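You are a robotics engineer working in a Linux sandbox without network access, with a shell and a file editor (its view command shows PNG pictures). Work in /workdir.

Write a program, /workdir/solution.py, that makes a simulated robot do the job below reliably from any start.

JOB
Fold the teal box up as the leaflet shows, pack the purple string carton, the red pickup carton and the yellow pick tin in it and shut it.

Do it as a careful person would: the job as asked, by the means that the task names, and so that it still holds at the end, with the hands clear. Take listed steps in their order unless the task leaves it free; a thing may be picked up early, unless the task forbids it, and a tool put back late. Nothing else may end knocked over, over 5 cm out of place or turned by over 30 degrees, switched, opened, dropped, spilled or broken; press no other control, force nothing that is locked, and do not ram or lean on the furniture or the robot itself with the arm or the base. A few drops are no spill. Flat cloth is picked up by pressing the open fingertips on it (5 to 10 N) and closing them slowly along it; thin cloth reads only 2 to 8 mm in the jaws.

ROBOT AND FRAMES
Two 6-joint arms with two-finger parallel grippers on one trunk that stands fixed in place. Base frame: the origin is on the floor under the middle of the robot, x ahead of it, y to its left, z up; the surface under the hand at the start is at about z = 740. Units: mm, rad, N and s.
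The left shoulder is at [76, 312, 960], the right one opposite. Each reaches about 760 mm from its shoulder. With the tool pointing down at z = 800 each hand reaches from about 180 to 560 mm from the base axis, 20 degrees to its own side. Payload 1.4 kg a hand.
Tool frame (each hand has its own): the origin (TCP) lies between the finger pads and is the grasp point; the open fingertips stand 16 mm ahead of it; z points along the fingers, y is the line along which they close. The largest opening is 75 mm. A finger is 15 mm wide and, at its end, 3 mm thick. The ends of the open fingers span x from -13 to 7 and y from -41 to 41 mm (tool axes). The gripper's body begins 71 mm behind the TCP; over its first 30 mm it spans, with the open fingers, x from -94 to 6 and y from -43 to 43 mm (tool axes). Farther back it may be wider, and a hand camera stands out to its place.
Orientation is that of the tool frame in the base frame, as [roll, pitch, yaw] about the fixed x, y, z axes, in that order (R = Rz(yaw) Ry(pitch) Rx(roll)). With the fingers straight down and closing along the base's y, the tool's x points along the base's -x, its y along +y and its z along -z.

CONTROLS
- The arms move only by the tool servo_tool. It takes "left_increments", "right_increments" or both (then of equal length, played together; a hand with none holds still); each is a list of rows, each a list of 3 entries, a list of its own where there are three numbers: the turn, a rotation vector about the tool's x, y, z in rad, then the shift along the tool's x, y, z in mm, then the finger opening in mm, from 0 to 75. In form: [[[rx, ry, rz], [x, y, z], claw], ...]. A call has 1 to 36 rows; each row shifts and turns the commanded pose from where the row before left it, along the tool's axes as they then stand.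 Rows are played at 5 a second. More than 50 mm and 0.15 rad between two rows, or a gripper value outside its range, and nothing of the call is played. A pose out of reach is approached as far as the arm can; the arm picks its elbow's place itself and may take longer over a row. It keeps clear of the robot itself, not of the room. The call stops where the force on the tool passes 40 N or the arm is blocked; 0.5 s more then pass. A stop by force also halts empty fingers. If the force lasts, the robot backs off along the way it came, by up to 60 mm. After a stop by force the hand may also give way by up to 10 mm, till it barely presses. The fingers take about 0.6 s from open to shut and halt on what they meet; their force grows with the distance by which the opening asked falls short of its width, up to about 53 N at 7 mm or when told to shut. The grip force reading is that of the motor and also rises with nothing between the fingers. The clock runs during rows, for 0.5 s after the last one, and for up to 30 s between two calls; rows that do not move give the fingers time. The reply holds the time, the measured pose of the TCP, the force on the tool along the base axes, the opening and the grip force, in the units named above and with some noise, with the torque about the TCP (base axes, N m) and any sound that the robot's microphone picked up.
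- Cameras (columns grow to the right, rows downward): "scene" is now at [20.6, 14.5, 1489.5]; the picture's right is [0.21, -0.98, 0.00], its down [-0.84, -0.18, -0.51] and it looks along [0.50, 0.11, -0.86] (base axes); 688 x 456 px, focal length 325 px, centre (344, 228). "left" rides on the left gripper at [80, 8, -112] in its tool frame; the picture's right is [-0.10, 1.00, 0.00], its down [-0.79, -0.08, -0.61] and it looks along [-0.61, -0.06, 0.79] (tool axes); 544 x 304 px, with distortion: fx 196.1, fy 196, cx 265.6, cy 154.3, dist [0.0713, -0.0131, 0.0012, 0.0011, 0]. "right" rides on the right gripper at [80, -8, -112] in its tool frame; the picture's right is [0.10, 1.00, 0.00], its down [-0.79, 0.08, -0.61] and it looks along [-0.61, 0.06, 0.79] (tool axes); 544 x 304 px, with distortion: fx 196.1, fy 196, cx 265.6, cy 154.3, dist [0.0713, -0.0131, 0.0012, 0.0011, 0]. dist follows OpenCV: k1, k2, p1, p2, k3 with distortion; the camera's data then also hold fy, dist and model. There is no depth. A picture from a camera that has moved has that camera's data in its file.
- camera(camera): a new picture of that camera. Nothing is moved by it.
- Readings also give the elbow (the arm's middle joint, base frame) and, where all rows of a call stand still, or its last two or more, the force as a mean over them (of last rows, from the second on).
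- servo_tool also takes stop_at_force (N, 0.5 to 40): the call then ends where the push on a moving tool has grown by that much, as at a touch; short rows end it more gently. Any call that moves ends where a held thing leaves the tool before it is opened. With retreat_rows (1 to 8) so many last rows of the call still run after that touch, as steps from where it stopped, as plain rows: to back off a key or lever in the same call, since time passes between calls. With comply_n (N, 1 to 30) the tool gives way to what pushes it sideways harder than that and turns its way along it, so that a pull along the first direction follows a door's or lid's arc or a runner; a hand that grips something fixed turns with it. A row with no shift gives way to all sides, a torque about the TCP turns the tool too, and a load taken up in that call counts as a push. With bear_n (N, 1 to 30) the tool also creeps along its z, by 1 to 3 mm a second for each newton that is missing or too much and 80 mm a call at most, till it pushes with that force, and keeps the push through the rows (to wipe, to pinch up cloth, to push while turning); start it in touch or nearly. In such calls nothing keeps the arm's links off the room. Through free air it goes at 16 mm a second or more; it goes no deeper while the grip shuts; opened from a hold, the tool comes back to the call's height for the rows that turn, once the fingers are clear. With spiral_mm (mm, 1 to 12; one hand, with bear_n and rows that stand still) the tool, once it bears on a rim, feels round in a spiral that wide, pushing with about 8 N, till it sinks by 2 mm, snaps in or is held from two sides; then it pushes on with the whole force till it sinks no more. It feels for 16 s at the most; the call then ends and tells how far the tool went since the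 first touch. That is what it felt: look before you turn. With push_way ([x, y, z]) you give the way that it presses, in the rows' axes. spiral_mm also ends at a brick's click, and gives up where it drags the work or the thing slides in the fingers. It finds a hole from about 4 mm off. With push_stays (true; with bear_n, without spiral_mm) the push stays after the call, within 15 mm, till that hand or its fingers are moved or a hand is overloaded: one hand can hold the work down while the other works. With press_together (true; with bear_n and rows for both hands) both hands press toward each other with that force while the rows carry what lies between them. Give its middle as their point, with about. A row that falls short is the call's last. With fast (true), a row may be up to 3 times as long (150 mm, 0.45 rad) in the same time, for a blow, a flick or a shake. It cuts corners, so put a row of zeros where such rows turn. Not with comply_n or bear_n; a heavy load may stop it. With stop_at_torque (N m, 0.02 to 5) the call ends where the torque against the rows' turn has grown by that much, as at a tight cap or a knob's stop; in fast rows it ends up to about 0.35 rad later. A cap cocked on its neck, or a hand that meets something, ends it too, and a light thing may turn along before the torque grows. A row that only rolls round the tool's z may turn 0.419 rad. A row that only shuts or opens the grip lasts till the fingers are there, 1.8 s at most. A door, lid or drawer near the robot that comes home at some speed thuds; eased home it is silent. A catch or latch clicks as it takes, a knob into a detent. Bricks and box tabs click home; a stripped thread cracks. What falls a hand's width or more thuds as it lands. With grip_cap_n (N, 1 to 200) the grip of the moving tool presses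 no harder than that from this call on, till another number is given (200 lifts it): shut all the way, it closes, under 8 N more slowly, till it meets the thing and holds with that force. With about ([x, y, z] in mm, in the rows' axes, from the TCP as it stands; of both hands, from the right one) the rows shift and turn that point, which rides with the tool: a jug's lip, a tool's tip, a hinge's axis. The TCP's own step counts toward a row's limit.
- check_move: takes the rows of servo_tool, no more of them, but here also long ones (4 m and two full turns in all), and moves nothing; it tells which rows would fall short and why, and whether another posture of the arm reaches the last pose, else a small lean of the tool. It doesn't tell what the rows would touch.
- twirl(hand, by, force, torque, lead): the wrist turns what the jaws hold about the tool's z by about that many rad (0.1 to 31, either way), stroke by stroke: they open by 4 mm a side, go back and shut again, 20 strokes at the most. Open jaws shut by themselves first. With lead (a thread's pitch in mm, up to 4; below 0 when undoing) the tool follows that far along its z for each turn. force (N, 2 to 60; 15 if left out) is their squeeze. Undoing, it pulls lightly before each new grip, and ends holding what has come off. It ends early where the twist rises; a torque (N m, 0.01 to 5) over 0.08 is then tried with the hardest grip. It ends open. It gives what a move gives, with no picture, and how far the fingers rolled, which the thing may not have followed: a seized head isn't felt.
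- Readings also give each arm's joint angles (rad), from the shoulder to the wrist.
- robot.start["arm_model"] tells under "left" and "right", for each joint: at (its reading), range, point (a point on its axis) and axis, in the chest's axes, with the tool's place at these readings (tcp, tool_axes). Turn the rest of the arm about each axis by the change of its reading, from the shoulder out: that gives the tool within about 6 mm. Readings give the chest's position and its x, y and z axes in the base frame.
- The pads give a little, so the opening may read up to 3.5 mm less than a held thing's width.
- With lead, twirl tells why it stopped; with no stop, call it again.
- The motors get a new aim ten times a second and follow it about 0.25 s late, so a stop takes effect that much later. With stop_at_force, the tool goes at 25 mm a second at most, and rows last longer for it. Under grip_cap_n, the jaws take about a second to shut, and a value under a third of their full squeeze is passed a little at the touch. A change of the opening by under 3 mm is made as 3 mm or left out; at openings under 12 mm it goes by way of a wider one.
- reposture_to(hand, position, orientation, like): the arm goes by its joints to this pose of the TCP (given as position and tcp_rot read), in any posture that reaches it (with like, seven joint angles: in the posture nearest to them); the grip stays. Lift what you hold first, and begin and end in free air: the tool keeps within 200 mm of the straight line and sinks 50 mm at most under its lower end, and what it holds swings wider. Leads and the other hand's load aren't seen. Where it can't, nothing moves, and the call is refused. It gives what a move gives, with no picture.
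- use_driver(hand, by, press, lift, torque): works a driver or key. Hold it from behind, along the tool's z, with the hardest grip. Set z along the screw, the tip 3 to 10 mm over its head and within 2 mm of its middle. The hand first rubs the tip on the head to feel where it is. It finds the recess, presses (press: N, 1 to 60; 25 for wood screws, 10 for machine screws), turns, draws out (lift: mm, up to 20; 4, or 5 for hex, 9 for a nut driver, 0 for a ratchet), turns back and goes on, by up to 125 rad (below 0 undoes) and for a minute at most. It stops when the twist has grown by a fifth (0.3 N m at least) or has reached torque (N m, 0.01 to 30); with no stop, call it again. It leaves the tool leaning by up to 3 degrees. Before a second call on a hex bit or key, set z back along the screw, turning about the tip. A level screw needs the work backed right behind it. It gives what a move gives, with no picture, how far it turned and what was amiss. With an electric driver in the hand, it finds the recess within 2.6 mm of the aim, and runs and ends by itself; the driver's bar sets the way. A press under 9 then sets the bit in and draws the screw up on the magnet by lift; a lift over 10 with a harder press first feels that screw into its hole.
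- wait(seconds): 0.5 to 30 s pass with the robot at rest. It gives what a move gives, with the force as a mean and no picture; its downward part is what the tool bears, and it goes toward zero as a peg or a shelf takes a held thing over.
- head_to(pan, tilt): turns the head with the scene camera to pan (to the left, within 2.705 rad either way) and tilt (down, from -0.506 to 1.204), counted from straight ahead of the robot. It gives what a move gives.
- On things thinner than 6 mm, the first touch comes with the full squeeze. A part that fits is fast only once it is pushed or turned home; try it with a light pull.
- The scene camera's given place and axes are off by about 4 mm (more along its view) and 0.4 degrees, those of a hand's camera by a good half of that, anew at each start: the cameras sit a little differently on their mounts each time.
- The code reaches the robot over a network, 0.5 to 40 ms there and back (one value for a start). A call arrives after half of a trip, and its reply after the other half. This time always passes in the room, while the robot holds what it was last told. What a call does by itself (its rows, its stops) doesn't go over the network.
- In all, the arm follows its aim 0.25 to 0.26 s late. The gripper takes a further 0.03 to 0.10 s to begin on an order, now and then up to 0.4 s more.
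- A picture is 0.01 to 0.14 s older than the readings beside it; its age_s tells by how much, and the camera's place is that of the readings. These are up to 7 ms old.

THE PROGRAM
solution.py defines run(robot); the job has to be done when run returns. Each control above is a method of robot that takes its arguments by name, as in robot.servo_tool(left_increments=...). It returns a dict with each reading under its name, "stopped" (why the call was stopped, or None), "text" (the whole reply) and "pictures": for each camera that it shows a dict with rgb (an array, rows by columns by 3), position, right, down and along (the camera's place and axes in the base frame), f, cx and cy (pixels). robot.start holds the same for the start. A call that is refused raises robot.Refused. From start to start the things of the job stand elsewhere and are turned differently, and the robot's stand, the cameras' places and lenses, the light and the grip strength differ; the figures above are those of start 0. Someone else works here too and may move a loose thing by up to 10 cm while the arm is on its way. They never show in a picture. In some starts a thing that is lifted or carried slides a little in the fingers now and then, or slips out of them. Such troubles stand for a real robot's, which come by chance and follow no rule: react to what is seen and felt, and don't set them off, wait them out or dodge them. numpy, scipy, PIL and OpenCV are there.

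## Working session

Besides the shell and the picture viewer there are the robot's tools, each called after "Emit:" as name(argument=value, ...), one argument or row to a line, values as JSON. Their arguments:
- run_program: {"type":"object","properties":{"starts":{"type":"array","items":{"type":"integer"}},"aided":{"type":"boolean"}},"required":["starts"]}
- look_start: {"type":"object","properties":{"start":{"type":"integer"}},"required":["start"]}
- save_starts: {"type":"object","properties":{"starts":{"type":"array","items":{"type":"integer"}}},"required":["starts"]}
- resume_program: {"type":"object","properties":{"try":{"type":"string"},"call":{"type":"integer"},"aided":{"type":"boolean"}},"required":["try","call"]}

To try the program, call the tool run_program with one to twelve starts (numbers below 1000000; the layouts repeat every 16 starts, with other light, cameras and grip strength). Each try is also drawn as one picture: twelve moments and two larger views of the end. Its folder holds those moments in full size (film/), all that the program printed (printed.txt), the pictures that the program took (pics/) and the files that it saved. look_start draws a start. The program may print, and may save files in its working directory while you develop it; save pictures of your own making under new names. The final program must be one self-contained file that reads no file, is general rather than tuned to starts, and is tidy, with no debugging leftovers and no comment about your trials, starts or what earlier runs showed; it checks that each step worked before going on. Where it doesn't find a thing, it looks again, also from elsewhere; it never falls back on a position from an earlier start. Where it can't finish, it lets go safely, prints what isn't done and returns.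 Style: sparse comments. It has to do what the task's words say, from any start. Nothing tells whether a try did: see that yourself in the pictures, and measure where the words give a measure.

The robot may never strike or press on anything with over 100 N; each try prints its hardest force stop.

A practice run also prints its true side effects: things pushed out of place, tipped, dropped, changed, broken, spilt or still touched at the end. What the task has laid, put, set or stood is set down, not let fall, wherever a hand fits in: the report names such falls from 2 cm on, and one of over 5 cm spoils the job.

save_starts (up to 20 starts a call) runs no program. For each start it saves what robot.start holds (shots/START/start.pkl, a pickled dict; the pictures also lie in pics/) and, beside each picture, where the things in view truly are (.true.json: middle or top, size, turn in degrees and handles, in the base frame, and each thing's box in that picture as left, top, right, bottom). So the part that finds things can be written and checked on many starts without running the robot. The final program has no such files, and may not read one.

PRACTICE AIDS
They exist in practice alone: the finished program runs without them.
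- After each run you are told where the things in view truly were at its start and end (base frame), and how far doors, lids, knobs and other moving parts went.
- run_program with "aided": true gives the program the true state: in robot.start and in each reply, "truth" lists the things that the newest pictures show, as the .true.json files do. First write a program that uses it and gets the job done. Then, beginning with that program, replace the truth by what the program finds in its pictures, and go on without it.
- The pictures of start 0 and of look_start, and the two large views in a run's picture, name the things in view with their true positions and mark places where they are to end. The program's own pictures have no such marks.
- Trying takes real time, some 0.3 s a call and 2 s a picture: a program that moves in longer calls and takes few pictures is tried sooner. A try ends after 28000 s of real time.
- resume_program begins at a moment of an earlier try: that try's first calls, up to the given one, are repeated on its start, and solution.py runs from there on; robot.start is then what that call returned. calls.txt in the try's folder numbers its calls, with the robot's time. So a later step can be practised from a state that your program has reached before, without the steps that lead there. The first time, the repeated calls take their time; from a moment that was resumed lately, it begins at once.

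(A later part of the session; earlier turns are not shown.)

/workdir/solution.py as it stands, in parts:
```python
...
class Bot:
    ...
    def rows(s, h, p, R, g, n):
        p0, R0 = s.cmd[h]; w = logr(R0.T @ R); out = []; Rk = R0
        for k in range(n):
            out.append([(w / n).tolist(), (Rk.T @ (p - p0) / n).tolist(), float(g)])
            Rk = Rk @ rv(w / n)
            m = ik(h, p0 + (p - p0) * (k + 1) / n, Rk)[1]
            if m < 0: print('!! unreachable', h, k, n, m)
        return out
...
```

View /tmp/a.png

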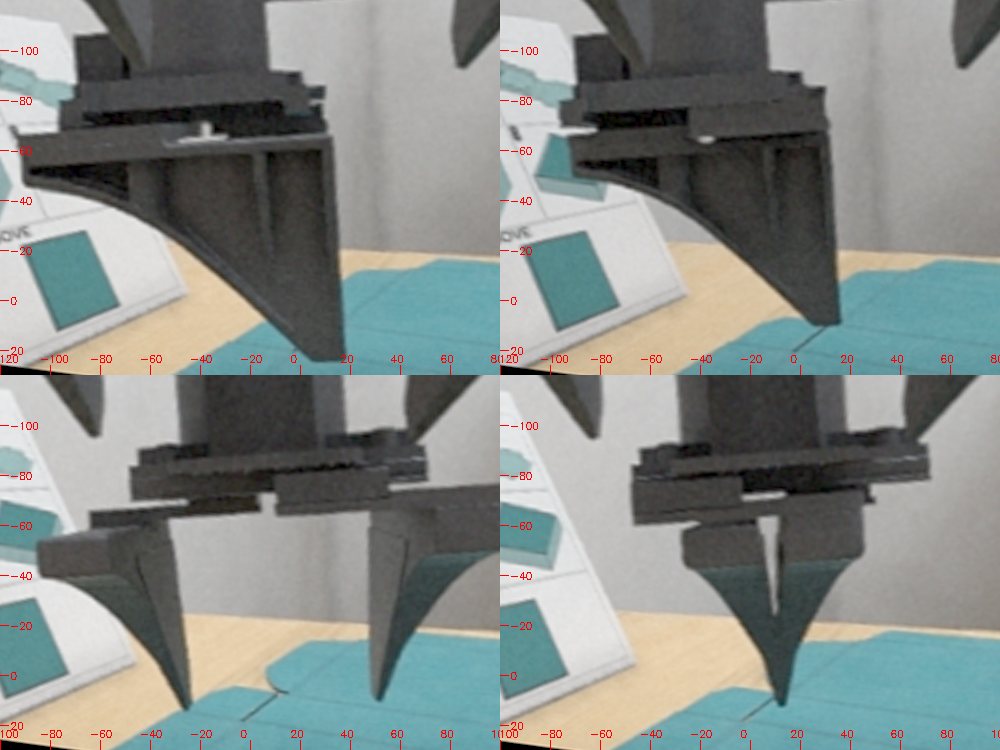

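```bash
cd /workdir
cat > dev/a_kin.py <<'EOF'
import cv2
import numpy as np
from scipy.ndimage import map_coordinates
from scipy.optimize import least_squares
from scipy.spatial.transform import Rotation

TABLE = 740.0
TIP = 16.0
OPEN = 75.0


def V(*a):
    return np.array(a, float)


def rot(v):
    return cv2.Rodrigues(np.asarray(v, float))[0]


def unrot(R):
    return Rotation.from_matrix(R).as_rotvec()


def Rx(deg):
    return rot([np.radians(deg), 0, 0])


def Ry(deg):
    return rot([0, np.radians(deg), 0])


def Rz(deg):
    return rot([0, 0, np.radians(deg)])


def unit(v):
    return np.asarray(v, float) / (np.linalg.norm(v) + 1e-12)


DOWN = np.diag([-1.0, 1.0, -1.0])


class Unfinished(Exception):
    pass


# ---------------------------------------------------------------- arms

class Arm:
    """Kinematics of one arm, and a model of how its true pose differs from its readings."""

    LIMITS = np.array([[-2.583, 3.019], [-1.536, 2.059], [0.035, 3.054], [-1.536, 1.536], [0.035, 3.107], [-2.059, 2.059]])
    # joint offsets (deg), shoulder turn (deg) and shift, camera shift and turn (deg), sag of the joints (deg)
    PRIOR = V(0, 0, 0, 0, 0, 0, 0, -1, 0, 0, 0, 0, 0, 0, 0, 0, 0, 0, 0, .5, -.5, 2, 1.7, 0)
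    SPREAD = V(1.2, 1.2, 1.2, 1.2, 1.6, 1.6, .5, .5, .5, 5, 5, 5, 1.6, 1.6, 2, .3, .3, .3, .01, .5, .5, .7, .7, .3)

    def __init__(self, name, start):
        self.name = name
        s = self.side = 1 if name == 'left' else -1
        self.points = np.array([[60, 300 * s, 919], [80, 300 * s, 960], [80, 300 * s, 1224], [20, 300 * s, 1469],
                                [20, 300 * s, 1543], [20, 300 * s, 1543]], float)
        self.axes = np.array([[0, 0, -s], [0, 1, 0], [0, 1, 0], [0, 1, 0], [-s, 0, 0], [0, 1, 0]], float)
        self.tcp0 = V(64, 133.7 * s, 1543)
        self.tool0 = np.array([[1, 0, 0], [0, 0, -s], [0, s, 0]], float)
        self.par = self.PRIOR.copy()
        self.update(start)
        self.aim = self.read
        self.grip = self.width
        c, C = camera_pose(start['pictures'][name])
        p, R = self.read
        self.mount = R.T @ (c - p), R.T @ C

    def update(self, reply):
        n = self.name
        self.read = V(*reply[n + '_position']), Rotation.from_euler('xyz', reply[n + '_tcp_rot']).as_matrix()
        self.width = reply[n + '_width']
        self.force = V(*reply[n + '_contact_force'])

    def forward(self, q):
        R, t, points, axes = np.eye(3), np.zeros(3), [], []
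        for point, axis, angle in zip(self.points, self.axes, q):
            points.append(R @ point + t)
            axes.append(R @ axis)
            Q = rot(axis * angle)
            t, R = t + R @ (point - Q @ point), R @ Q
        return R @ self.tcp0 + t, R @ self.tool0, np.array(points), np.array(axes)

    def joints(self, p, R):
        """Joint angles for a pose, and the margin left to the limits (negative: out of reach)."""
        s = self.side
        w = p - 166.3 * R[:, 2] - 44 * R[:, 0] - V(60, 300 * s, 960)
        a = np.arctan2(w[1], w[0])
        M = rot([0, 0, -a]) @ R @ self.tool0.T
        pitch = np.arctan2(-s * M[0, 1], -s * M[2, 1])
        r, z = np.hypot(w[0], w[1]) - 20 - 74 * np.sin(pitch), w[2] - 74 * np.cos(pitch)
        upper, fore, d = 264, np.hypot(60, 245), np.hypot(r, z)
        e = np.arccos(np.clip((d * d - upper ** 2 - fore ** 2) / (2 * upper * fore), -1, 1))
        q2 = np.arctan2(r, z) - np.arctan2(fore * np.sin(e), upper + fore * np.cos(e))
        q3 = e + np.arctan2(60, 245)
        q = V(-s * a, q2, q3, (pitch - q2 - q3 + np.pi) % (2 * np.pi) - np.pi,
              np.arccos(np.clip(M[1, 1], -1, 1)), np.arctan2(-s * M[1, 0], s * M[1, 2]))
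        return q, min((q - self.LIMITS[:, 0]).min(), (self.LIMITS[:, 1] - q).min(), (upper + fore - d) / 100)

    def posture(self, p, R):
        q = self.joints(p, R)[0]
        p0, R0, points, axes = self.forward(q)
        load = np.einsum('ij,ij->i', axes, np.cross(p0 - 60 * R0[:, 2] - points, [0, 0, -1])) / 400
        return q, load, p - p0

    def truly(self, posture, par):
        q, load, rest = posture
        p, R = self.forward(q + np.radians(par[:6] + par[18:] * load))[:2]
        Q, o = rot(np.radians(par[6:9])), self.points[0]
        return o + Q @ (p + rest - o) + par[9:12], Q @ R

    def true_of(self, p, R):
        return self.truly(self.posture(p, R), self.par)

    def read_of(self, p, R):
        a, A = p, R
        for _ in range(3):
            t, T = self.true_of(a, A)
            a, A = a + p - t, R @ T.T @ A
        return a, A

    def posture_of(self, picture):
        c, C = camera_pose(picture)
        R = C @ self.mount[1].T
        return self.posture(c - R @ self.mount[0], R)

    def eye(self, posture, par):
        p, R = self.truly(posture, par)
        return p + R @ (self.mount[0] + par[12:15]), R @ rot(np.radians(par[15:18])) @ self.mount[1]

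    @property
    def pose(self):
        return self.true_of(*self.read)

    @property
    def goal(self):
        return self.true_of(*self.aim)


def camera_pose(picture):
    u, _, vt = np.linalg.svd(np.array([picture['right'], picture['down'], picture['along']], float).T)
    return V(*picture['position']), u @ vt


def project(picture, pose, X):
    Y = (X - pose[0]) @ pose[1]
    z = np.maximum(Y[..., 2], 1e-3)
    x, y = Y[..., 0] / z, Y[..., 1] / z
    if 'dist' in picture:
        k1, k2, p1, p2, k3 = picture['dist']
        r2 = np.minimum(x * x + y * y, 3.5)
        g = 1 + r2 * (k1 + r2 * (k2 + r2 * k3))
        x, y = x * g + 2 * p1 * x * y + p2 * (r2 + 2 * x * x), y * g + p1 * (r2 + 2 * y * y) + 2 * p2 * x * y
    return np.stack([picture['f'] * x + picture['cx'], picture.get('fy', picture['f']) * y + picture['cy']], -1) - 0.5

EOF
cat > dev/x_base.py <<'EOF'
import pickle, json
np.set_printoptions(suppress=True, precision=1, linewidth=220)
LOG = open('log.txt', 'w')
def log(*a):
    print(*a, file=LOG); LOG.flush()
HALF=[(0,203),(37,203),(39,206),(71,206),(73,203),(96.1,203),(99.2,151),(101.5,145),(104.5,147.8),(143,147.8),(153.1,130),(153.1,91),(155,88),(155,-88),(153.1,-91),(153.1,-130),(143,-147.6),(104.5,-147.6),(98,-150),(113,-156.2),(128,-173),(142,-198),(142,-293),(97,-310.5),(92.6,-317),(80.8,-362),(0,-362)]
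def flat_samples(ds=5):
    P=np.array(HALF+[(-x,y) for x,y in HALF[-2:0:-1]],float); X=[];N=[]
    for a,b in zip(P,np.roll(P,-1,0)):
        L=np.linalg.norm(b-a)
        if L<9: continue
        for t in np.linspace(3/L,1-3/L,max(2,int(L/ds))):
            X.append(a+(b-a)*t); d=(b-a)/L; N.append([-d[1],d[0]])
    return np.array(X),np.array(N)
def fit_flat(pic,o,B,pose,iters=((30,10),(20,6),(10,3),(5,1.5),(3,.7),(3,.5))):
    X,N=flat_samples(); f=pic['rgb'].astype(np.float32); T=(np.minimum(f[...,1],f[...,2]*1.15)-f[...,0])/(f.max(-1)+20); W=(f[...,0]-f[...,2])/(f.max(-1)+20)
    lin=cv2.GaussianBlur(f[...,0]-f[...,1]*.5,(0,0),.5)
    X3=o+np.c_[X,np.full(len(X),3)]@B.T; N3=np.c_[N,0*N[:,0]]@B.T
    c,R=pose
    for rad,sc in iters:
        Xe=X3.copy(); Xe[:,2]-=3*(((c-X3)*N3).sum(1)>0)
        u=project(pic,(c,R),Xe); D3=np.cross(N3,[0,0,1]); d=project(pic,(c,R),Xe+D3)-u; n=np.c_[-d[:,1],d[:,0]]; n/=np.linalg.norm(n,axis=1)[:,None]+1e-9
        n*=np.sign(((project(pic,(c,R),Xe+N3)-u)*n).sum(1))[:,None]
        s=np.arange(-rad-3,rad+3.1,.5); pts=u[:,None]+s[None,:,None]*n[:,None]
        g=lambda im: map_coordinates(im,[pts[...,1],pts[...,0]],order=1,cval=np.nan)
        t=g(T); w=g(W); l=g(lin)
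        ok=(t[:,:-12]>.2)&(w[:,12:]>.15); gr=np.nan_to_num(l[:,7:-5]-l[:,5:-7])*ok
        k=(gr*np.exp(-(s[6:-6]/rad)**2/2)).argmax(1); k=np.clip(k,1,gr.shape[1]-2); r=np.arange(len(k))
        good=(gr[r,k]>8)&(((Xe-c)@R)[:,2]>30)
        a_,b_,c_=gr[r,k-1],gr[r,k],gr[r,k+1]; off=s[6:-6][k]+.5*np.clip(.5*(a_-c_)/(a_-2*b_+c_-1e-6),-1,1)
        m=u+off[:,None]*n
        if good.sum()<25: return None
        res=lambda x: ((project(pic,(c+x[:3],rot(x[3:]/200)@R),Xe[good])-m[good])*n[good]).sum(1)
        sol=least_squares(lambda x: np.r_[res(x),x*.02],np.zeros(6),loss='cauchy',f_scale=sc); x=sol.x
        e=res(x); c,R=c+x[:3],rot(x[3:]/200)@R
    cov=np.linalg.inv(sol.jac.T@sol.jac)*.25
    return (c,R),np.linalg.cholesky(np.linalg.inv(cov+np.eye(6)*.09)).T,good.sum(),np.median(abs(e))

class Bot:
    def __init__(s, robot):
        s.r = robot; s.last = robot.start; s.shots = []
        s.L, s.R = Arm('left', robot.start), Arm('right', robot.start)
        s.truth = {}; s.see(robot.start)
    def see(s, r):
        s.fresh = set()
        for t in r.get('truth', []): s.truth[t['name']] = t; s.fresh.add(t['name'])
    def frame(s):
        t = s.truth['teal box']; return V(t['centre'][0], t['centre'][1], 740), Rz(t['yaw'] - 180)
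    def state(s):
        b = s.truth['teal box']
        return ' '.join('%s=%.0f%s' % (''.join(w[0] for w in k[9:].split()), t['now'], '' if k in s.fresh else '?') for k, t in sorted(s.truth.items()) if 'now' in t and abs(t['now']) > 0.6) + ' box %s %s tilt %s' % (b['centre'], b['yaw'], b['tilt'])
    def shot(s, cam, tag=''):
        r = s.r.camera(camera=cam); s.see(r)
        s.shots.append(dict(cam=cam, tag=tag, pic=r['pictures'][cam], truth=r.get('truth'), arms={a.name: (a.pose, a.width) for a in (s.L, s.R)}))
        log('   [%d %s %s]' % (len(s.shots) - 1, cam, tag), s.state())
        return r['pictures'][cam]
    def save(s):
        pickle.dump(s.shots, open('shots.pkl', 'wb'))
        pickle.dump({a.name: (a.par, a.mount) for a in (s.L, s.R)}, open('cal.pkl', 'wb'))
    def take(s, r):
        s.last = r
        for a in (s.L, s.R): a.update(r)
    def go(s, *moves, step=30, turn=0.12, rest=0, quiet=False, **kw):
        """moves: (arm, p, R, grip) or (arm, [(p, R, grip), ...])"""
        paths = {m[0]: (m[1] if len(m) == 2 else [m[1:]]) for m in moves}
        K = max(len(p) for p in paths.values()); rows = {a: [] for a in paths}; cur = {a: (*a.goal, a.grip) for a in paths}; aim = {a: a.aim for a in paths}
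        for k in range(K):
            tg = {a: p[min(k, len(p) - 1)] for a, p in paths.items()}
            n = max(max(1, np.ceil(np.linalg.norm(tg[a][0] - cur[a][0]) / step - .01), np.ceil(np.linalg.norm(unrot(cur[a][1].T @ tg[a][1])) / turn - .01)) for a in paths)
            for a in paths:
                (p0, R0, g0), (p1, R1, g1) = cur[a], tg[a]; w = unrot(R0.T @ R1)
                for t in np.arange(1, n + 1) / n:
                    p, R = a.read_of(p0 + (p1 - p0) * t, R0 @ rot(w * t))
                    m = a.joints(p, R)[1]
                    if m < 0: log('!! unreachable', a.name, p, m, a.joints(p, R)[0])
                    q, Q = aim[a]; rows[a].append([unrot(Q.T @ R).tolist(), (Q.T @ (p - q)).tolist(), float(g0 + (g1 - g0) * t)]); aim[a] = p, R
                cur[a] = tg[a]
        for a in paths: rows[a] += [[[0, 0, 0], [0, 0, 0], float(cur[a][2])]] * rest; a.aim = aim[a]; a.grip = cur[a][2]
        N = len(next(iter(rows.values())))
        for i in range(0, N, 36):
            s.take(s.r.servo_tool(**{a.name + '_increments': v[i:i + 36] for a, v in rows.items()}, **kw))
            if s.last['stopped']: break
        o, B = s.frame()
        extra = [l for l in s.last['text'].split('\n') if not l.startswith(('left', 'right', 'chest', 'head', 'clock'))]
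        for a in paths:
            p, R = a.pose
            if not quiet or s.last['stopped']: log('%.0f' % s.last['clock'], a.name, 'tip', B.T @ (p + TIP * R[:, 2] - o), 'err', B.T @ (a.read[0] - a.aim[0]), 'rot', np.degrees(B.T @ unrot(a.read[1] @ a.aim[1].T)), 'F', B.T @ a.force, 'w', a.width, s.last['stopped'] or '', extra or '')
            if s.last['stopped']: a.aim = a.read
        return s.last
    def calibrate(s, n=7):
        o, B = s.frame(); rng = np.random.default_rng(3)
        for a in (s.R, s.L):
            D = []
            while len(D) < n:
                p = o + B @ V(rng.uniform(-80, 100), rng.uniform(-200, 120), rng.uniform(90, 170))
                az = np.degrees(np.arctan2(p[1] - 300 * a.side, p[0] - 60))
                R = Rz(az) @ Ry(rng.uniform(-35, 15)) @ Rx(rng.uniform(-25, 25)) @ Rz(rng.uniform(-100, 100)) @ DOWN
                p0, R0 = a.goal; w = unrot(R0.T @ R)
                if min(a.joints(p0 + (p - p0) * t, R0 @ rot(w * t))[1] for t in np.linspace(.1, 1, 10)) < .12: continue
                X = o + np.c_[flat_samples()[0], np.zeros(len(flat_samples()[0]))] @ B.T
                u = project(s.r.start['pictures'][a.name], (p + R @ a.mount[0], R @ a.mount[1]), X)
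                if ((u[:, 0] > 0) & (u[:, 0] < 544) & (u[:, 1] > 0) & (u[:, 1] < 170)).sum() < 130: continue
                s.go((a, p, R, 0), rest=3, quiet=True, step=45)
                pic = s.shot(a.name); po = a.posture_of(pic)
                F = fit_flat(pic, o, B, a.eye(po, a.par))
                if F is None: continue
                D.append((po, F))
                def res(x):
                    par = a.PRIOR + x * a.SPREAD; r = []
                    for po, ((c, C), L, _, _) in D:
                        e, E = a.eye(po, par); r.append(L @ np.r_[e - c, 200 * unrot(E @ C.T)])
                    return np.r_[np.concatenate(r), x]
                sol = least_squares(res, (a.par - a.PRIOR) / a.SPREAD); a.par = a.PRIOR + sol.x * a.SPREAD
            log(a.name, 'cal rms', np.sqrt(np.mean(sol.fun[:-24] ** 2)), [d[1][2] for d in D], a.par)
            p, R = a.goal
            s.go((a, [(p + V(0, 0, 60), R, 0), (V(280, 400 * a.side, 950), DOWN, 0)]), quiet=True, step=45)
        log('PAR', json.dumps({a.name: a.par.round(3).tolist() for a in (s.L, s.R)}))
EOF
cat > dev/e4.py <<'EOF'
def run(robot):
    b = Bot(robot); o, B = b.frame()
    b.go((b.R, V(280, -400, 950), DOWN, 0), (b.L, V(280, 400, 950), DOWN, 0))
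    b.take(robot.head_to(pan=np.arctan2(o[1], o[0]), tilt=1.05))
    b.calibrate(8)
    b.shot('scene')
    b.save()
EOF
cat > mk.sh <<'EOF'
cd /workdir; cat dev/a_kin.py dev/x_base.py dev/$1.py > solution.py; python3 -c "import solution"
EOF
sh mk.sh e4
```

```text
(no output)
```

Emit:
run_program(
  starts=[12],
  aided=true,
)

```text
start 12: the program ran to its end; ended at 62 s after 37 calls; force stops 0; side effects: none; picture: runs/005_start12/film.png
truly, at the start (base frame, mm): teal box middle [385.0, -103.0, 741.0], turned 175.0 degrees; purple string carton middle [433.0, 239.0, 750.0], turned 83.0 degrees; teal box inside top [384.0, -105.0, 743.0], turned 175.0 degrees; red pickup carton middle [308.0, 204.0, 753.0], turned 78.0 degrees; yellow pick tin middle [551.0, 213.0, 749.0], turned -179.0 degrees; teal box right side middle [257.0, -93.0, 741.0], turned to 0.0 degrees (shut 90.0, open 0.0); teal box right back ear middle [248.0, -210.0, 741.0], turned to 0.0 degrees (shut 90.0, open 0.0); teal box back wall middle [375.0, -221.0, 741.0], turned to -0.0 degrees (shut 90.0, open 0.0); teal box right front ear middle [266.0, 24.0, 741.0], turned to -0.0 degrees (shut 90.0, open 0.0); teal box front wall middle [394.0, 15.0, 741.0], turned to -0.0 degrees (shut 90.0, open 0.0); teal box inner wall middle [399.0, 74.0, 741.0], turned to -0.0 degrees (shut 90.0, open 0.0); teal box wall top middle [397.0, 45.0, 741.0], turned to -0.0 degrees (shut 90.0, open 0.0); teal box left side middle [512.0, -113.0, 741.0], turned to 0.0 degrees (shut 90.0, open 0.0); teal box left back ear middle [503.0, -230.0, 741.0], turned to 0.0 degrees (shut 90.0, open 0.0); teal box right lid wing middle [248.0, -328.0, 741.0], turned to 0.0 degrees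 (shut 90.0, open 0.0); teal box lid middle [366.0, -334.0, 741.0], turned to 0.0 degrees (shut 90.0, open 0.0)
truly, at the end (base frame, mm): teal box middle [385.0, -103.0, 741.0], turned 175.0 degrees; purple string carton middle [433.0, 239.0, 750.0], turned 83.0 degrees; teal box inside top [384.0, -105.0, 743.0], turned 175.0 degrees; red pickup carton middle [308.0, 204.0, 753.0], turned 78.0 degrees; yellow pick tin middle [551.0, 213.0, 749.0], turned -179.0 degrees; teal box right lid wing middle [248.0, -328.0, 741.0], turned to 0.0 degrees (shut 90.0, open 0.0); teal box lid flap middle [357.0, -442.0, 741.0], turned to 0.0 degrees (shut 90.0, open 0.0); teal box lid middle [366.0, -334.0, 741.0], turned to 0.0 degrees (shut 90.0, open 0.0); teal box right back ear middle [248.0, -210.0, 741.0], turned to 0.0 degrees (shut 90.0, open 0.0); caddy middle [450.0, 440.0, 756.0], turned -90.0 degrees; teal box back wall middle [375.0, -221.0, 741.0], turned to -0.0 degrees (shut 90.0, open 0.0); teal box left lid wing middle [483.0, -346.0, 741.0], turned to 0.0 degrees (shut 90.0, open 0.0); teal box left back ear middle [503.0, -230.0, 741.0], turned to 0.0 degrees (shut 90.0, open 0.0); teal box right side middle [257.0, -93.0, 741.0], turned to 0.0 degrees (shut 90.0, open 0.0); teal box inner wall middle [399.0, 74.0, 741.0], turned to -0.0 degrees (shut 90.0, open 0.0); teal box left side middle [512.0, -113.0, 741.0], turned to 0.0 degrees (shut 90.0, open 0.0)
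truly, parts that move: teal box right side turns from 90 (shut) to 0 (open) degrees: 0 at the start, 0 to 0 on the way, 0 at the end; teal box right back ear turns from 90 (shut) to 0 (open) degrees: 0 at the start, 0 to 0 on the way, 0 at the end; teal box back wall turns from 90 (shut) to 0 (open) degrees: -0 at the start, -0 to -0 on the way, -0 at the end; teal box right front ear turns from 90 (shut) to 0 (open) degrees: -0 at the start, -0 to -0 on the way, -0 at the end; teal box front wall turns from 90 (shut) to 0 (open) degrees: -0 at the start, -0 to -0 on the way, -0 at the end; teal box inner wall turns from 90 (shut) to 0 (open) degrees: -0 at the start, -0 to -0 on the way, -0 at the end; teal box wall top turns from 90 (shut) to 0 (open) degrees: -0 at the start, -0 to -0 on the way, -0 at the end; teal box left side turns from 90 (shut) to 0 (open) degrees: 0 at the start, 0 to 0 on the way, 0 at the end
```

```bash
cd /workdir; d=$(ls -d runs/* | tail -1); grep -v "^   \[" $d/log.txt; tail -2 $d/calls.txt
```

```text
3 right tip [ -80.9 -304.2  193.6] err [-2.1  0.9 -0.4] rot [-0.1  0.1  0. ] F [-2.7  1.2 -1.4] w 0.0  
3 left tip [-149.1  490.9  193.8] err [-0.7 -1.  -0.2] rot [ 0.1 -0.1  0.2] F [-1.7 -2.2 -0.5] w 0.0  
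right cal rms 0.8935330531355284 [np.int64(148), np.int64(132), np.int64(151), np.int64(144), np.int64(167), np.int64(192), np.int64(223), np.int64(144)] [-0.7 -0.  -0.1  1.2 -2.   2.2  0.1 -1.3 -0.1  2.2 -1.8 -3.9 -1.4 -0.   3.4 -0.1 -0.   0.1  0.   0.7 -0.3  1.9  1.9  0. ]
left cal rms 1.2242256031481968 [np.int64(165), np.int64(140), np.int64(167), np.int64(187), np.int64(143), np.int64(199), np.int64(188), np.int64(162)] [ 0.5 -0.1  0.9 -0.1  1.4 -2.1 -0.1 -1.  -0.1  4.5 -3.2 -0.7  1.6 -1.  -2.2  0.   0.1  0.2 -0.   0.9 -0.8  1.4  2.4  0.2]
PAR {"left": [0.453, -0.099, 0.925, -0.116, 1.408, -2.103, -0.1, -1.043, -0.08, 4.5, -3.223, -0.729, 1.553, -1.0, -2.2, 0.015, 0.092, 0.157, -0.0, 0.856, -0.832, 1.361, 2.412, 0.195], "right": [-0.73, -0.031, -0.108, 1.215, -2.034, 2.221, 0.068, -1.26, -0.126, 2.154, -1.792, -3.882, -1.423, -0.035, 3.39, -0.111, -0.029, 0.088, 0.0, 0.745, -0.345, 1.86, 1.874, 0.031]}
36 62.3 s servo_tool
37 62.3 s camera
```

```bash
cd /workdir; python3 - <<'EOF'
s=open('dev/x_base.py').read()
s=s.replace("""        s.L, s.R = Arm('left', robot.start), Arm('right', robot.start)
        s.truth = {}; s.see(robot.start)
""","""        s.states = {}
        if resume:
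            S = pickle.load(open('/workdir/runs/%s/states.pkl' % resume, 'rb')); k = min(S, key=lambda c: abs(c - robot.start['clock']))
            s.L, s.R = Arm.__new__(Arm), Arm.__new__(Arm)
            s.L.__dict__, s.R.__dict__, s.truth = pickle.loads(S[k]); s.fresh = set()
            return
        s.L, s.R = Arm('left', robot.start), Arm('right', robot.start)
        s.truth = {}; s.see(robot.start)
""").replace("def __init__(s, robot):","def __init__(s, robot, resume=None):")
s=s.replace("""        pickle.dump({a.name: (a.par, a.mount) for a in (s.L, s.R)}, open('cal.pkl', 'wb'))
""","""        pickle.dump(s.states, open('states.pkl', 'wb'))
""")
s=s.replace("""            if s.last['stopped']: a.aim = a.read
""","""            if s.last['stopped']: a.aim = a.read
        s.states[s.last['clock']] = pickle.dumps((s.L.__dict__, s.R.__dict__, s.truth))
""").replace("[d[1][2] for d in D]","[int(d[1][2]) for d in D]")
s+='''
def run(robot):
    b = Bot(robot, RESUME)
    try: main(b, robot)
    finally: b.save()
'''
open('dev/x_base.py','w').write(s)
EOF
cat > dev/e4.py <<'EOF'
RESUME = None
def main(b, robot):
    o, B = b.frame(); L, R = b.L, b.R
    b.go((b.R, V(280, -400, 950), DOWN, 0), (b.L, V(280, 400, 950), DOWN, 0))
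    b.take(robot.head_to(pan=np.arctan2(o[1], o[0]), tilt=1.05))
    b.calibrate(8)
    def at(x, y, z, Q, w=0, f=0):
        Q = B @ Q; return (o + B @ V(x, y, z) - Q @ V(0, f * w / 2, TIP), Q, w)
    H = Rz(-50) @ Ry(-20) @ DOWN
    b.go((L, [at(20, 50, 100, H), at(20, 50, 15, H)]), rest=2)
    for z in (8, 4, 0, -4, -8, -12): b.go((L, *at(20, 50, z, H)), rest=3)
    Q = Ry(-30) @ Rz(90) @ DOWN
    f = 1 if Q[0, 1] < 0 else -1
    b.go((R, [at(-175, -40, 100, Q, 70, f), at(-175, -40, -8, Q, 70, f), at(-147, -40, -8, Q, 70, f)]), rest=2)
    arc = lambda a, r=45: at(-101.5 - r * np.cos(np.radians(a)) - 1.6 * np.sin(np.radians(a)), -40, 1.6 + r * np.sin(np.radians(a)) - 1.6 * np.cos(np.radians(a)), Q if a < 60 else Ry(-30 - (a - 60) * .3) @ Rz(90) @ DOWN, 70, f)
    for top in (20, 45, 90, 120, 150):
        b.go((R, [arc(a) for a in np.linspace(0, top, 8)]), rest=2); b.shot('right', 'at %d' % top)
        b.go((R, [arc(a) for a in np.linspace(top, -5, 8)]), rest=2); b.shot('right', 'released')
    robot.wait(seconds=20); b.shot('right', 'later'); b.shot('scene')
EOF
sh mk.sh e4
```

```text
(no output)
```

Emit:
run_program(
  starts=[12],
  aided=true,
)

```text
start 12: the program ran to its end; ended at 123 s after 67 calls; force stops 0; side effects: order box is still touched; picture: runs/006_start12/film.png
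truly, at the start (base frame, mm): teal box middle [385.0, -103.0, 741.0], turned 175.0 degrees; purple string carton middle [433.0, 239.0, 750.0], turned 83.0 degrees; teal box inside top [384.0, -105.0, 743.0], turned 175.0 degrees; red pickup carton middle [308.0, 204.0, 753.0], turned 78.0 degrees; yellow pick tin middle [551.0, 213.0, 749.0], turned -179.0 degrees; teal box right side middle [257.0, -93.0, 741.0], turned to 0.0 degrees (shut 90.0, open 0.0); teal box right back ear middle [248.0, -210.0, 741.0], turned to 0.0 degrees (shut 90.0, open 0.0); teal box back wall middle [375.0, -221.0, 741.0], turned to -0.0 degrees (shut 90.0, open 0.0); teal box right front ear middle [266.0, 24.0, 741.0], turned to -0.0 degrees (shut 90.0, open 0.0); teal box front wall middle [394.0, 15.0, 741.0], turned to -0.0 degrees (shut 90.0, open 0.0); teal box inner wall middle [399.0, 74.0, 741.0], turned to -0.0 degrees (shut 90.0, open 0.0); teal box wall top middle [397.0, 45.0, 741.0], turned to -0.0 degrees (shut 90.0, open 0.0); teal box left side middle [512.0, -113.0, 741.0], turned to 0.0 degrees (shut 90.0, open 0.0); teal box left back ear middle [503.0, -230.0, 741.0], turned to 0.0 degrees (shut 90.0, open 0.0); teal box right lid wing middle [248.0, -328.0, 741.0], turned to 0.0 degrees (shut 90.0, open 0.0); teal box lid middle [366.0, -334.0, 741.0], turned to 0.0 degrees (shut 90.0, open 0.0)
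truly, at the end (base frame, mm): teal box middle [385.0, -103.0, 741.0], turned 175.0 degrees; purple string carton middle [433.0, 239.0, 750.0], turned 83.0 degrees; teal box inside top [385.0, -105.0, 743.0], turned 175.0 degrees; red pickup carton middle [308.0, 204.0, 753.0], turned 78.0 degrees; teal box front wall middle [395.0, 14.0, 741.0], turned to 0.0 degrees (shut 90.0, open 0.0); teal box wall top middle [397.0, 44.0, 742.0], turned to -0.0 degrees (shut 90.0, open 0.0); teal box right side middle [257.0, -93.0, 741.0], turned to 0.0 degrees (shut 90.0, open 0.0); teal box inner wall middle [399.0, 74.0, 742.0], turned to -0.0 degrees (shut 90.0, open 0.0); teal box left side middle [513.0, -114.0, 741.0], turned to 0.0 degrees (shut 90.0, open 0.0); teal box right back ear middle [248.0, -210.0, 742.0], turned to 0.0 degrees (shut 90.0, open 0.0); teal box right front ear middle [267.0, 24.0, 742.0], turned to 0.0 degrees (shut 90.0, open 0.0); teal box back wall middle [375.0, -221.0, 741.0], turned to 0.0 degrees (shut 90.0, open 0.0); teal box left back ear middle [503.0, -231.0, 741.0], turned to 0.0 degrees (shut 90.0, open 0.0); teal box right lid wing middle [249.0, -328.0, 741.0], turned to -0.0 degrees (shut 90.0, open 0.0); teal box lid middle [366.0, -334.0, 741.0], turned to -0.0 degrees (shut 90.0, open 0.0); teal box left lid wing middle [483.0, -347.0, 741.0], turned to 0.0 degrees (shut 90.0, open 0.0)
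truly, parts that move: teal box right side turns from 90 (shut) to 0 (open) degrees: 0 at the start, 0 to 0 on the way, 0 at the end; teal box right back ear turns from 90 (shut) to 0 (open) degrees: 0 at the start, 0 to 0 on the way, 0 at the end; teal box back wall turns from 90 (shut) to 0 (open) degrees: -0 at the start, -0 to -0 on the way, 0 at the end; teal box right front ear turns from 90 (shut) to 0 (open) degrees: -0 at the start, -0 to -0 on the way, 0 at the end; teal box front wall turns from 90 (shut) to 0 (open) degrees: -0 at the start, -0 to -0 on the way, 0 at the end; teal box inner wall turns from 90 (shut) to 0 (open) degrees: -0 at the start, -0 to -0 on the way, -0 at the end; teal box wall top turns from 90 (shut) to 0 (open) degrees: -0 at the start, -0 to -0 on the way, -0 at the end; teal box left side turns from 90 (shut) to 0 (open) degrees: 0 at the start, 0 to 0 on the way, 0 at the end
```

```bash
cd /workdir; d=$(ls -d runs/* | tail -1); sed -n '/^PAR/,$p' $d/log.txt | tail -n +2
```

```text
66 left tip [21.1 50.1 18.3] err [1.  0.2 3.3] rot [-0.2 -0.3  0.4] F [-0.6 -0.1  0.2] w 0.0  
67 left tip [21.1 50.  11.4] err [1.  0.1 3.4] rot [-0.2 -0.3  0.4] F [-0.5  0.3  0.1] w 0.0  
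69 left tip [21.1 50.1  7.6] err [1.  0.2 3.6] rot [-0.2 -0.3  0.4] F [-1.1  0.3 -0.2] w 0.0  
70 left tip [20.8 50.5  4.7] err [0.8 0.6 4.7] rot [-0.2 -0.3  0.4] F [-1.4  1.6  2.3] w 0.0  
71 left tip [20.7 50.3  4.4] err [0.6 0.5 8.4] rot [-0.2 -0.3  0.4] F [-2.6  3.1  3. ] w 0.0  
73 left tip [20.7 50.2  4.2] err [ 0.6  0.4 12.2] rot [-0.2 -0.3  0.4] F [-3.6  2.3  4.2] w 0.0  
74 left tip [20.5 50.1  4. ] err [ 0.4  0.4 16. ] rot [-0.2 -0.3  0.4] F [-3.8  2.1  6.5] w 0.0  
78 right tip [-144.6  -38.8   94.3] err [-26.4   0.9  84.7] rot [ 0.5  0.1 -0. ] F [-0.2 -0.3  1.4] w 70.0  
80 right tip [-142.6  -40.8  114.4] err [-27.   -1.   81.3] rot [0.1 0.1 0.2] F [-0.3 -3.2  0.1] w 70.0  
   [16 right at 20]  box [385.0, -103.0, 741.0] 175.0 tilt 0
83 right tip [-143.9  -39.6   97.1] err [-26.5   0.1  83.5] rot [0.2 0.1 0.3] F [-0.7 -0.6  1.7] w 70.0  
   [17 right released]  box [385.0, -103.0, 741.0] 175.0 tilt 0
85 right tip [-132.6  -41.8  131. ] err [-26.9  -1.9  81.1] rot [ 0.  -0.2  0.2] F [-0.2  0.8 -1.3] w 70.0  
   [18 right at 45]  box [385.0, -103.0, 741.0] 175.0 tilt 0
88 right tip [-143.7  -39.5   97.2] err [-26.2   0.2  83.6] rot [0.2 0.2 0.3] F [ 0.9 -0.1  1.8] w 70.0  
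   [19 right released]  box [385.0, -103.0, 741.0] 175.0 tilt 0
90 right tip [-104.3  -41.6  151. ] err [-26.6  -1.6  82.2] rot [ 0.1  0.5 -0.2] F [ 0.7  0.9 -0.5] w 70.0  
   [20 right at 90]  box [385.0, -103.0, 741.0] 175.0 tilt 0
93 right tip [-144.3  -40.2   97.6] err [-26.9  -0.5  83.9] rot [0.4 0.3 0.2] F [ 0.  -0.4  1. ] w 70.0  
   [21 right released]  box [385.0, -103.0, 741.0] 175.0 tilt 0
95 right tip [-85.8 -40.7 151. ] err [-27.   -0.9  83.4] rot [ 0.7  0.2 -0.2] F [-0.1 -0.1  1.2] w 70.0  
   [22 right at 120]  box [385.0, -103.0, 741.0] 175.0 tilt 0
98 right tip [-143.5  -39.8   98.1] err [-26.1  -0.1  84.4] rot [0.3 0.  0.1] F [2.3 3.8 0.5] w 70.0  
   [23 right released]  box [385.0, -103.0, 741.0] 175.0 tilt 0
100 right tip [-72.1 -40.5 138.4] err [-26.   -0.9  83.5] rot [0.5 0.2 0.1] F [-0.2  0.2  1.7] w 70.0  
   [24 right at 150]  box [385.0, -103.0, 741.0] 175.0 tilt 0
103 right tip [-144.3  -39.6   98.6] err [-26.8   0.1  84.9] rot [0.3 0.3 0.3] F [ 0.2 -0.1  1.2] w 70.0  
   [25 right released]  box [385.0, -103.0, 741.0] 175.0 tilt 0
   [26 right later]  box [385.0, -103.0, 741.0] 175.0 tilt 0
   [27 scene ]  box [385.0, -103.0, 741.0] 175.0 tilt 0
```

```bash
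cd /workdir; ls runs/006_start12/film; grep -n "" runs/006_start12/calls.txt | sed -n 36,48p; python3 -c "
import cv2; a=cv2.imread('runs/006_start12/film.png'); print(a.shape)"
```

```text
00_0s.png
01_12s.png
02_23s.png
03_30s.png
04_44s.png
05_54s.png
06_67s.png
07_80s.png
08_90s.png
09_95s.png
10_123s.png
11_123s.png
36:36 61.3 s servo_tool
37:37 66.0 s servo_tool
38:38 67.4 s servo_tool
39:39 68.7 s servo_tool
40:40 70.0 s servo_tool
41:41 71.3 s servo_tool
42:42 72.6 s servo_tool
43:43 74.0 s servo_tool
44:44 77.5 s servo_tool
45:45 80.0 s servo_tool
46:46 80.0 s camera
47:47 82.6 s servo_tool
48:48 82.6 s camera
(1000, 1280, 3)
```

View /workdir/runs/006_start12/film.png

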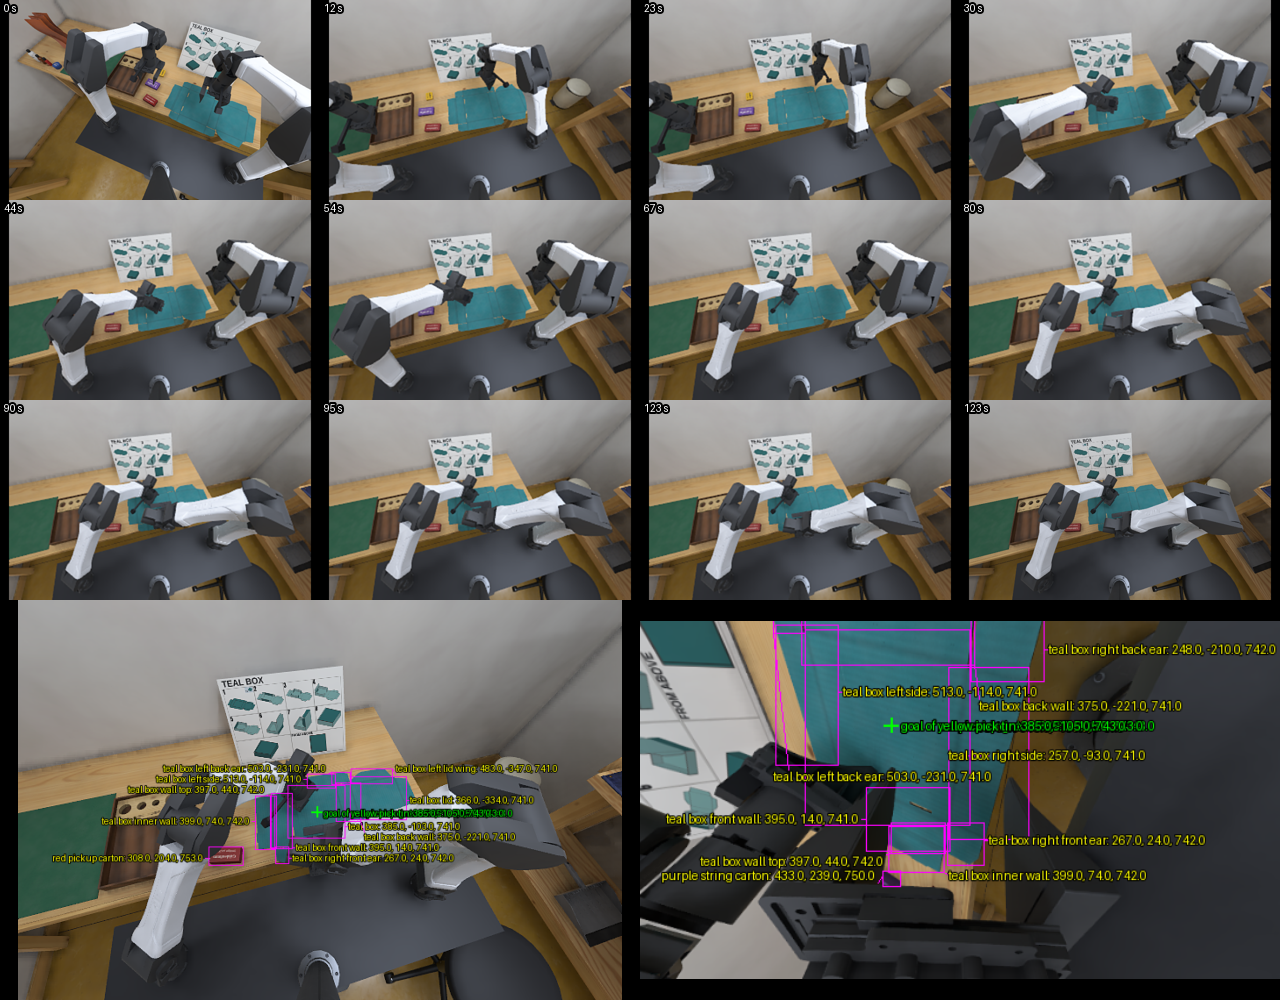

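```bash
cd /workdir; sed -i "s/extra = \[l for l in s.last\['text'\].split('\\\\n') if not l.startswith(('left', 'right', 'chest', 'head', 'clock'))\]/extra = [l for l in s.last['text'].split('\\\\n') if not l.startswith(('left_', 'right_', 'chest', 'head', 'clock', 'left joints', 'right joints'))]/" dev/x_base.py; grep -n "extra = " dev/x_base.py
cat > dev/e5.py <<'EOF'
RESUME = '006_start12'
def main(b, robot):
    o, B = b.frame(); L, R = b.L, b.R
    def at(x, y, z, Q, w=0, f=0):
        Q = B @ Q; return (o + B @ V(x, y, z) - Q @ V(0, f * w / 2, TIP), Q, w)
    def chk(a, *P):
        q, Q = a.aim; rows = []
        for p, T, w in P:
            rows.append([unrot(Q.T @ T).tolist(), (Q.T @ (p - q)).tolist(), w]); q, Q = p, T
        r = robot.check_move(**{a.name + '_increments': rows}); log(a.joints(p, T)[0].round(2).tolist(), {k: v for k, v in r.items() if k not in ('truth',)})
    Q = Ry(-30) @ Rz(90) @ DOWN
    f = 1 if Q[0, 1] < 0 else -1
    chk(R, at(-175, -40, 100, Q, 70, f), at(-175, -40, -8, Q, 70, f), at(-147, -40, -8, Q, 70, f))
    r = b.go((R, [at(-175, -40, 100, Q, 70, f), at(-175, -40, -8, Q, 70, f), at(-147, -40, -8, Q, 70, f)]), rest=2)
    log(r['text'])
EOF
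sh mk.sh e5
```

```text
90:        extra = [l for l in s.last['text'].split('\n') if not l.startswith(('left_', 'right_', 'chest', 'head', 'clock', 'left joints', 'right joints'))]
```

Emit:
resume_program(
  try="006_start12",
  call=43,
  aided=true,
)

```text
start 12: the program ran to its end; ended at 78 s after 2 calls; force stops 0; side effects: order box is still touched; picture: runs/007_start12/film.png
truly, at the start (base frame, mm): teal box middle [385.0, -103.0, 741.0], turned 175.0 degrees; purple string carton middle [433.0, 239.0, 750.0], turned 83.0 degrees; teal box inside top [384.0, -105.0, 743.0], turned 175.0 degrees; red pickup carton middle [308.0, 204.0, 753.0], turned 78.0 degrees; yellow pick tin middle [551.0, 213.0, 749.0], turned -179.0 degrees; teal box right side middle [257.0, -93.0, 741.0], turned to 0.0 degrees (shut 90.0, open 0.0); teal box right back ear middle [248.0, -210.0, 741.0], turned to 0.0 degrees (shut 90.0, open 0.0); teal box back wall middle [375.0, -221.0, 741.0], turned to -0.0 degrees (shut 90.0, open 0.0); teal box right front ear middle [266.0, 24.0, 741.0], turned to -0.0 degrees (shut 90.0, open 0.0); teal box front wall middle [394.0, 15.0, 741.0], turned to -0.0 degrees (shut 90.0, open 0.0); teal box inner wall middle [399.0, 74.0, 741.0], turned to -0.0 degrees (shut 90.0, open 0.0); teal box wall top middle [397.0, 45.0, 741.0], turned to -0.0 degrees (shut 90.0, open 0.0); teal box left side middle [512.0, -113.0, 741.0], turned to 0.0 degrees (shut 90.0, open 0.0); teal box left back ear middle [503.0, -230.0, 741.0], turned to 0.0 degrees (shut 90.0, open 0.0); teal box right lid wing middle [248.0, -328.0, 741.0], turned to 0.0 degrees (shut 90.0, open 0.0); teal box lid middle [366.0, -334.0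, 741.0], turned to 0.0 degrees (shut 90.0, open 0.0)
truly, at the end (base frame, mm): teal box middle [385.0, -103.0, 741.0], turned 175.0 degrees; purple string carton middle [433.0, 239.0, 750.0], turned 83.0 degrees; teal box inside top [385.0, -105.0, 743.0], turned 175.0 degrees; red pickup carton middle [308.0, 204.0, 753.0], turned 78.0 degrees; yellow pick tin middle [551.0, 213.0, 749.0], turned -179.0 degrees; teal box front wall middle [394.0, 15.0, 741.0], turned to 0.0 degrees (shut 90.0, open 0.0); teal box wall top middle [397.0, 45.0, 741.0], turned to -0.0 degrees (shut 90.0, open 0.0); teal box right side middle [257.0, -93.0, 741.0], turned to 0.0 degrees (shut 90.0, open 0.0); teal box inner wall middle [399.0, 74.0, 742.0], turned to -0.0 degrees (shut 90.0, open 0.0); teal box left side middle [512.0, -113.0, 741.0], turned to 0.0 degrees (shut 90.0, open 0.0); teal box left front ear middle [522.0, 4.0, 741.0], turned to 0.0 degrees (shut 90.0, open 0.0); teal box right back ear middle [248.0, -210.0, 741.0], turned to 0.0 degrees (shut 90.0, open 0.0); teal box right front ear middle [266.0, 24.0, 741.0], turned to 0.0 degrees (shut 90.0, open 0.0); teal box back wall middle [375.0, -221.0, 741.0], turned to 0.0 degrees (shut 90.0, open 0.0); teal box left back ear middle [503.0, -231.0, 741.0], turned to 0.0 degrees (shut 90.0, open 0.0); teal box lid middle [366.0, -334.0, 741.0], turned to -0.0 degrees (shut 90.0, open 0.0)
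truly, parts that move: teal box right side turns from 90 (shut) to 0 (open) degrees: 0 at the start, 0 to 0 on the way, 0 at the end; teal box right back ear turns from 90 (shut) to 0 (open) degrees: 0 at the start, 0 to 0 on the way, 0 at the end; teal box back wall turns from 90 (shut) to 0 (open) degrees: -0 at the start, -0 to -0 on the way, 0 at the end; teal box right front ear turns from 90 (shut) to 0 (open) degrees: -0 at the start, -0 to -0 on the way, 0 at the end; teal box front wall turns from 90 (shut) to 0 (open) degrees: -0 at the start, -0 to -0 on the way, 0 at the end; teal box inner wall turns from 90 (shut) to 0 (open) degrees: -0 at the start, -0 to -0 on the way, -0 at the end; teal box wall top turns from 90 (shut) to 0 (open) degrees: -0 at the start, -0 to -0 on the way, -0 at the end; teal box left side turns from 90 (shut) to 0 (open) degrees: 0 at the start, 0 to 0 on the way, 0 at the end
```

```bash
cd /workdir; d=$(ls -d runs/* | tail -1); cat $d/log.txt
```

```text
[1.08, 0.38, 2.53, 0.0, 2.05, -0.46] {'stopped': None, 'text': "right hand would fall short: row 2, 3 (row 2: the arm would meet the robot's body; short by 54.0 mm and 0.0 rad; another posture of the arm reaches the last pose)", 'right hand would fall short': "row 2, 3 (row 2: the arm would meet the robot's body; short by 54.0 mm and 0.0 rad; another posture of the arm reaches the last pose)", 'pictures': {}}
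78 right tip [-144.8  -39.3   94.1] err [-26.5   0.5  84.5] rot [ 0.1  0.4 -0. ] F [0.6 2.5 0.9] w 70.0  ["right hand out of reach, approached as far as the arm can: row 15 (row 15: the arm would meet the robot's body; short by 26.0 mm and 0.0 rad)"]
clock: 77.5
left_position: [402.0, -51.3, 761.7]
left_tcp_rot: [-3.093, 0.367, 2.241]
left_contact_force: [-4.0, 3.5, 6.7]
left_torque: [0.08, 0.03, 0.01]
left_width: 0.0
left_finger_force: 44.5
left_joint angles: [0.778, 0.899, 0.0, 1.421, 0.464, 1.478, -0.115]
left_elbow: [220.9, 140.8, 1124.0]
right_position: [230.3, -124.0, 852.7]
right_tcp_rot: [-2.601, -0.014, -1.619]
right_contact_force: [0.8, 2.4, 0.9]
right_torque: [-0.04, 0.17, 0.0]
right_width: 70.0
right_finger_force: 0.0
right_joint angles: [1.204, 0.044, 0.0, 2.435, 0.49, 2.086, -0.368]
right_elbow: [71.0, -270.9, 1223.8]
right hand out of reach, approached as far as the arm can: row 15 (row 15: the arm would meet the robot's body; short by 26.0 mm and 0.0 rad)
right joints allow a turn about the tool's z of: [2.618, 0.0]
chest position: [-0.1, -0.1, 960.0]
chest axes: [[1.0, 0.0, 0.0001], [0.0, 1.0, 0.0], [-0.0001, 0.0, 1.0]]
head pan, tilt: [-0.262, 1.051]
```

```bash
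cd /workdir
python3 - <<'EOF'
s=open('/workdir/dev/x_base.py').read()
s=s.replace("            if s.last['stopped']: a.aim = a.read\n","            if s.last['stopped'] or a.name + ' hand out of reach' in s.last['text']: a.aim = a.read\n")
s=s.replace("if not quiet or s.last['stopped']:","if not quiet or s.last['stopped'] or extra:")
open('/workdir/dev/x_base.py','w').write(s)
EOF
cat > dev/e5.py <<'EOF'
RESUME = '006_start12'
def main(b, robot):
    o, B = b.frame(); L, R = b.L, b.R
    def at(x, y, z, Q, w=0, f=0):
        Q = B @ Q; return (o + B @ V(x, y, z) - Q @ V(0, f * w / 2, TIP), Q, w)
    Q = Ry(-5) @ Rz(90) @ DOWN
    f = 1 if Q[0, 1] < 0 else -1
    b.go((R, [at(-165, -70, 100, Q, 70, f), at(-165, -70, 0, Q, 70, f)]), rest=2)
    b.go((R, [at(-150, -70, 0, Q, 70, f)]), rest=2, step=5)
    def arc(a, r): return at(-101.5 - r * np.cos(np.radians(a)) - 1.6 * np.sin(np.radians(a)), -70, 1.6 + r * np.sin(np.radians(a)) - 1.6 * np.cos(np.radians(a)), Q, 70, f)
    for top in (20, 45, 70, 90, 120, 150):
        b.go((R, [arc(a, 48 if a < 25 else 42) for a in np.linspace(0, top, 8)]), rest=2, quiet=top > 20); b.shot('right', 'at %d' % top)
        b.go((R, [arc(a, 48 if a < 25 else 42) for a in np.linspace(top, -5, 8)]), rest=2, quiet=top > 20); b.shot('right', 'released')
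    robot.wait(seconds=20); b.shot('right', 'later'); b.shot('scene')
EOF
sh mk.sh e5
```

```text
(no output)
```

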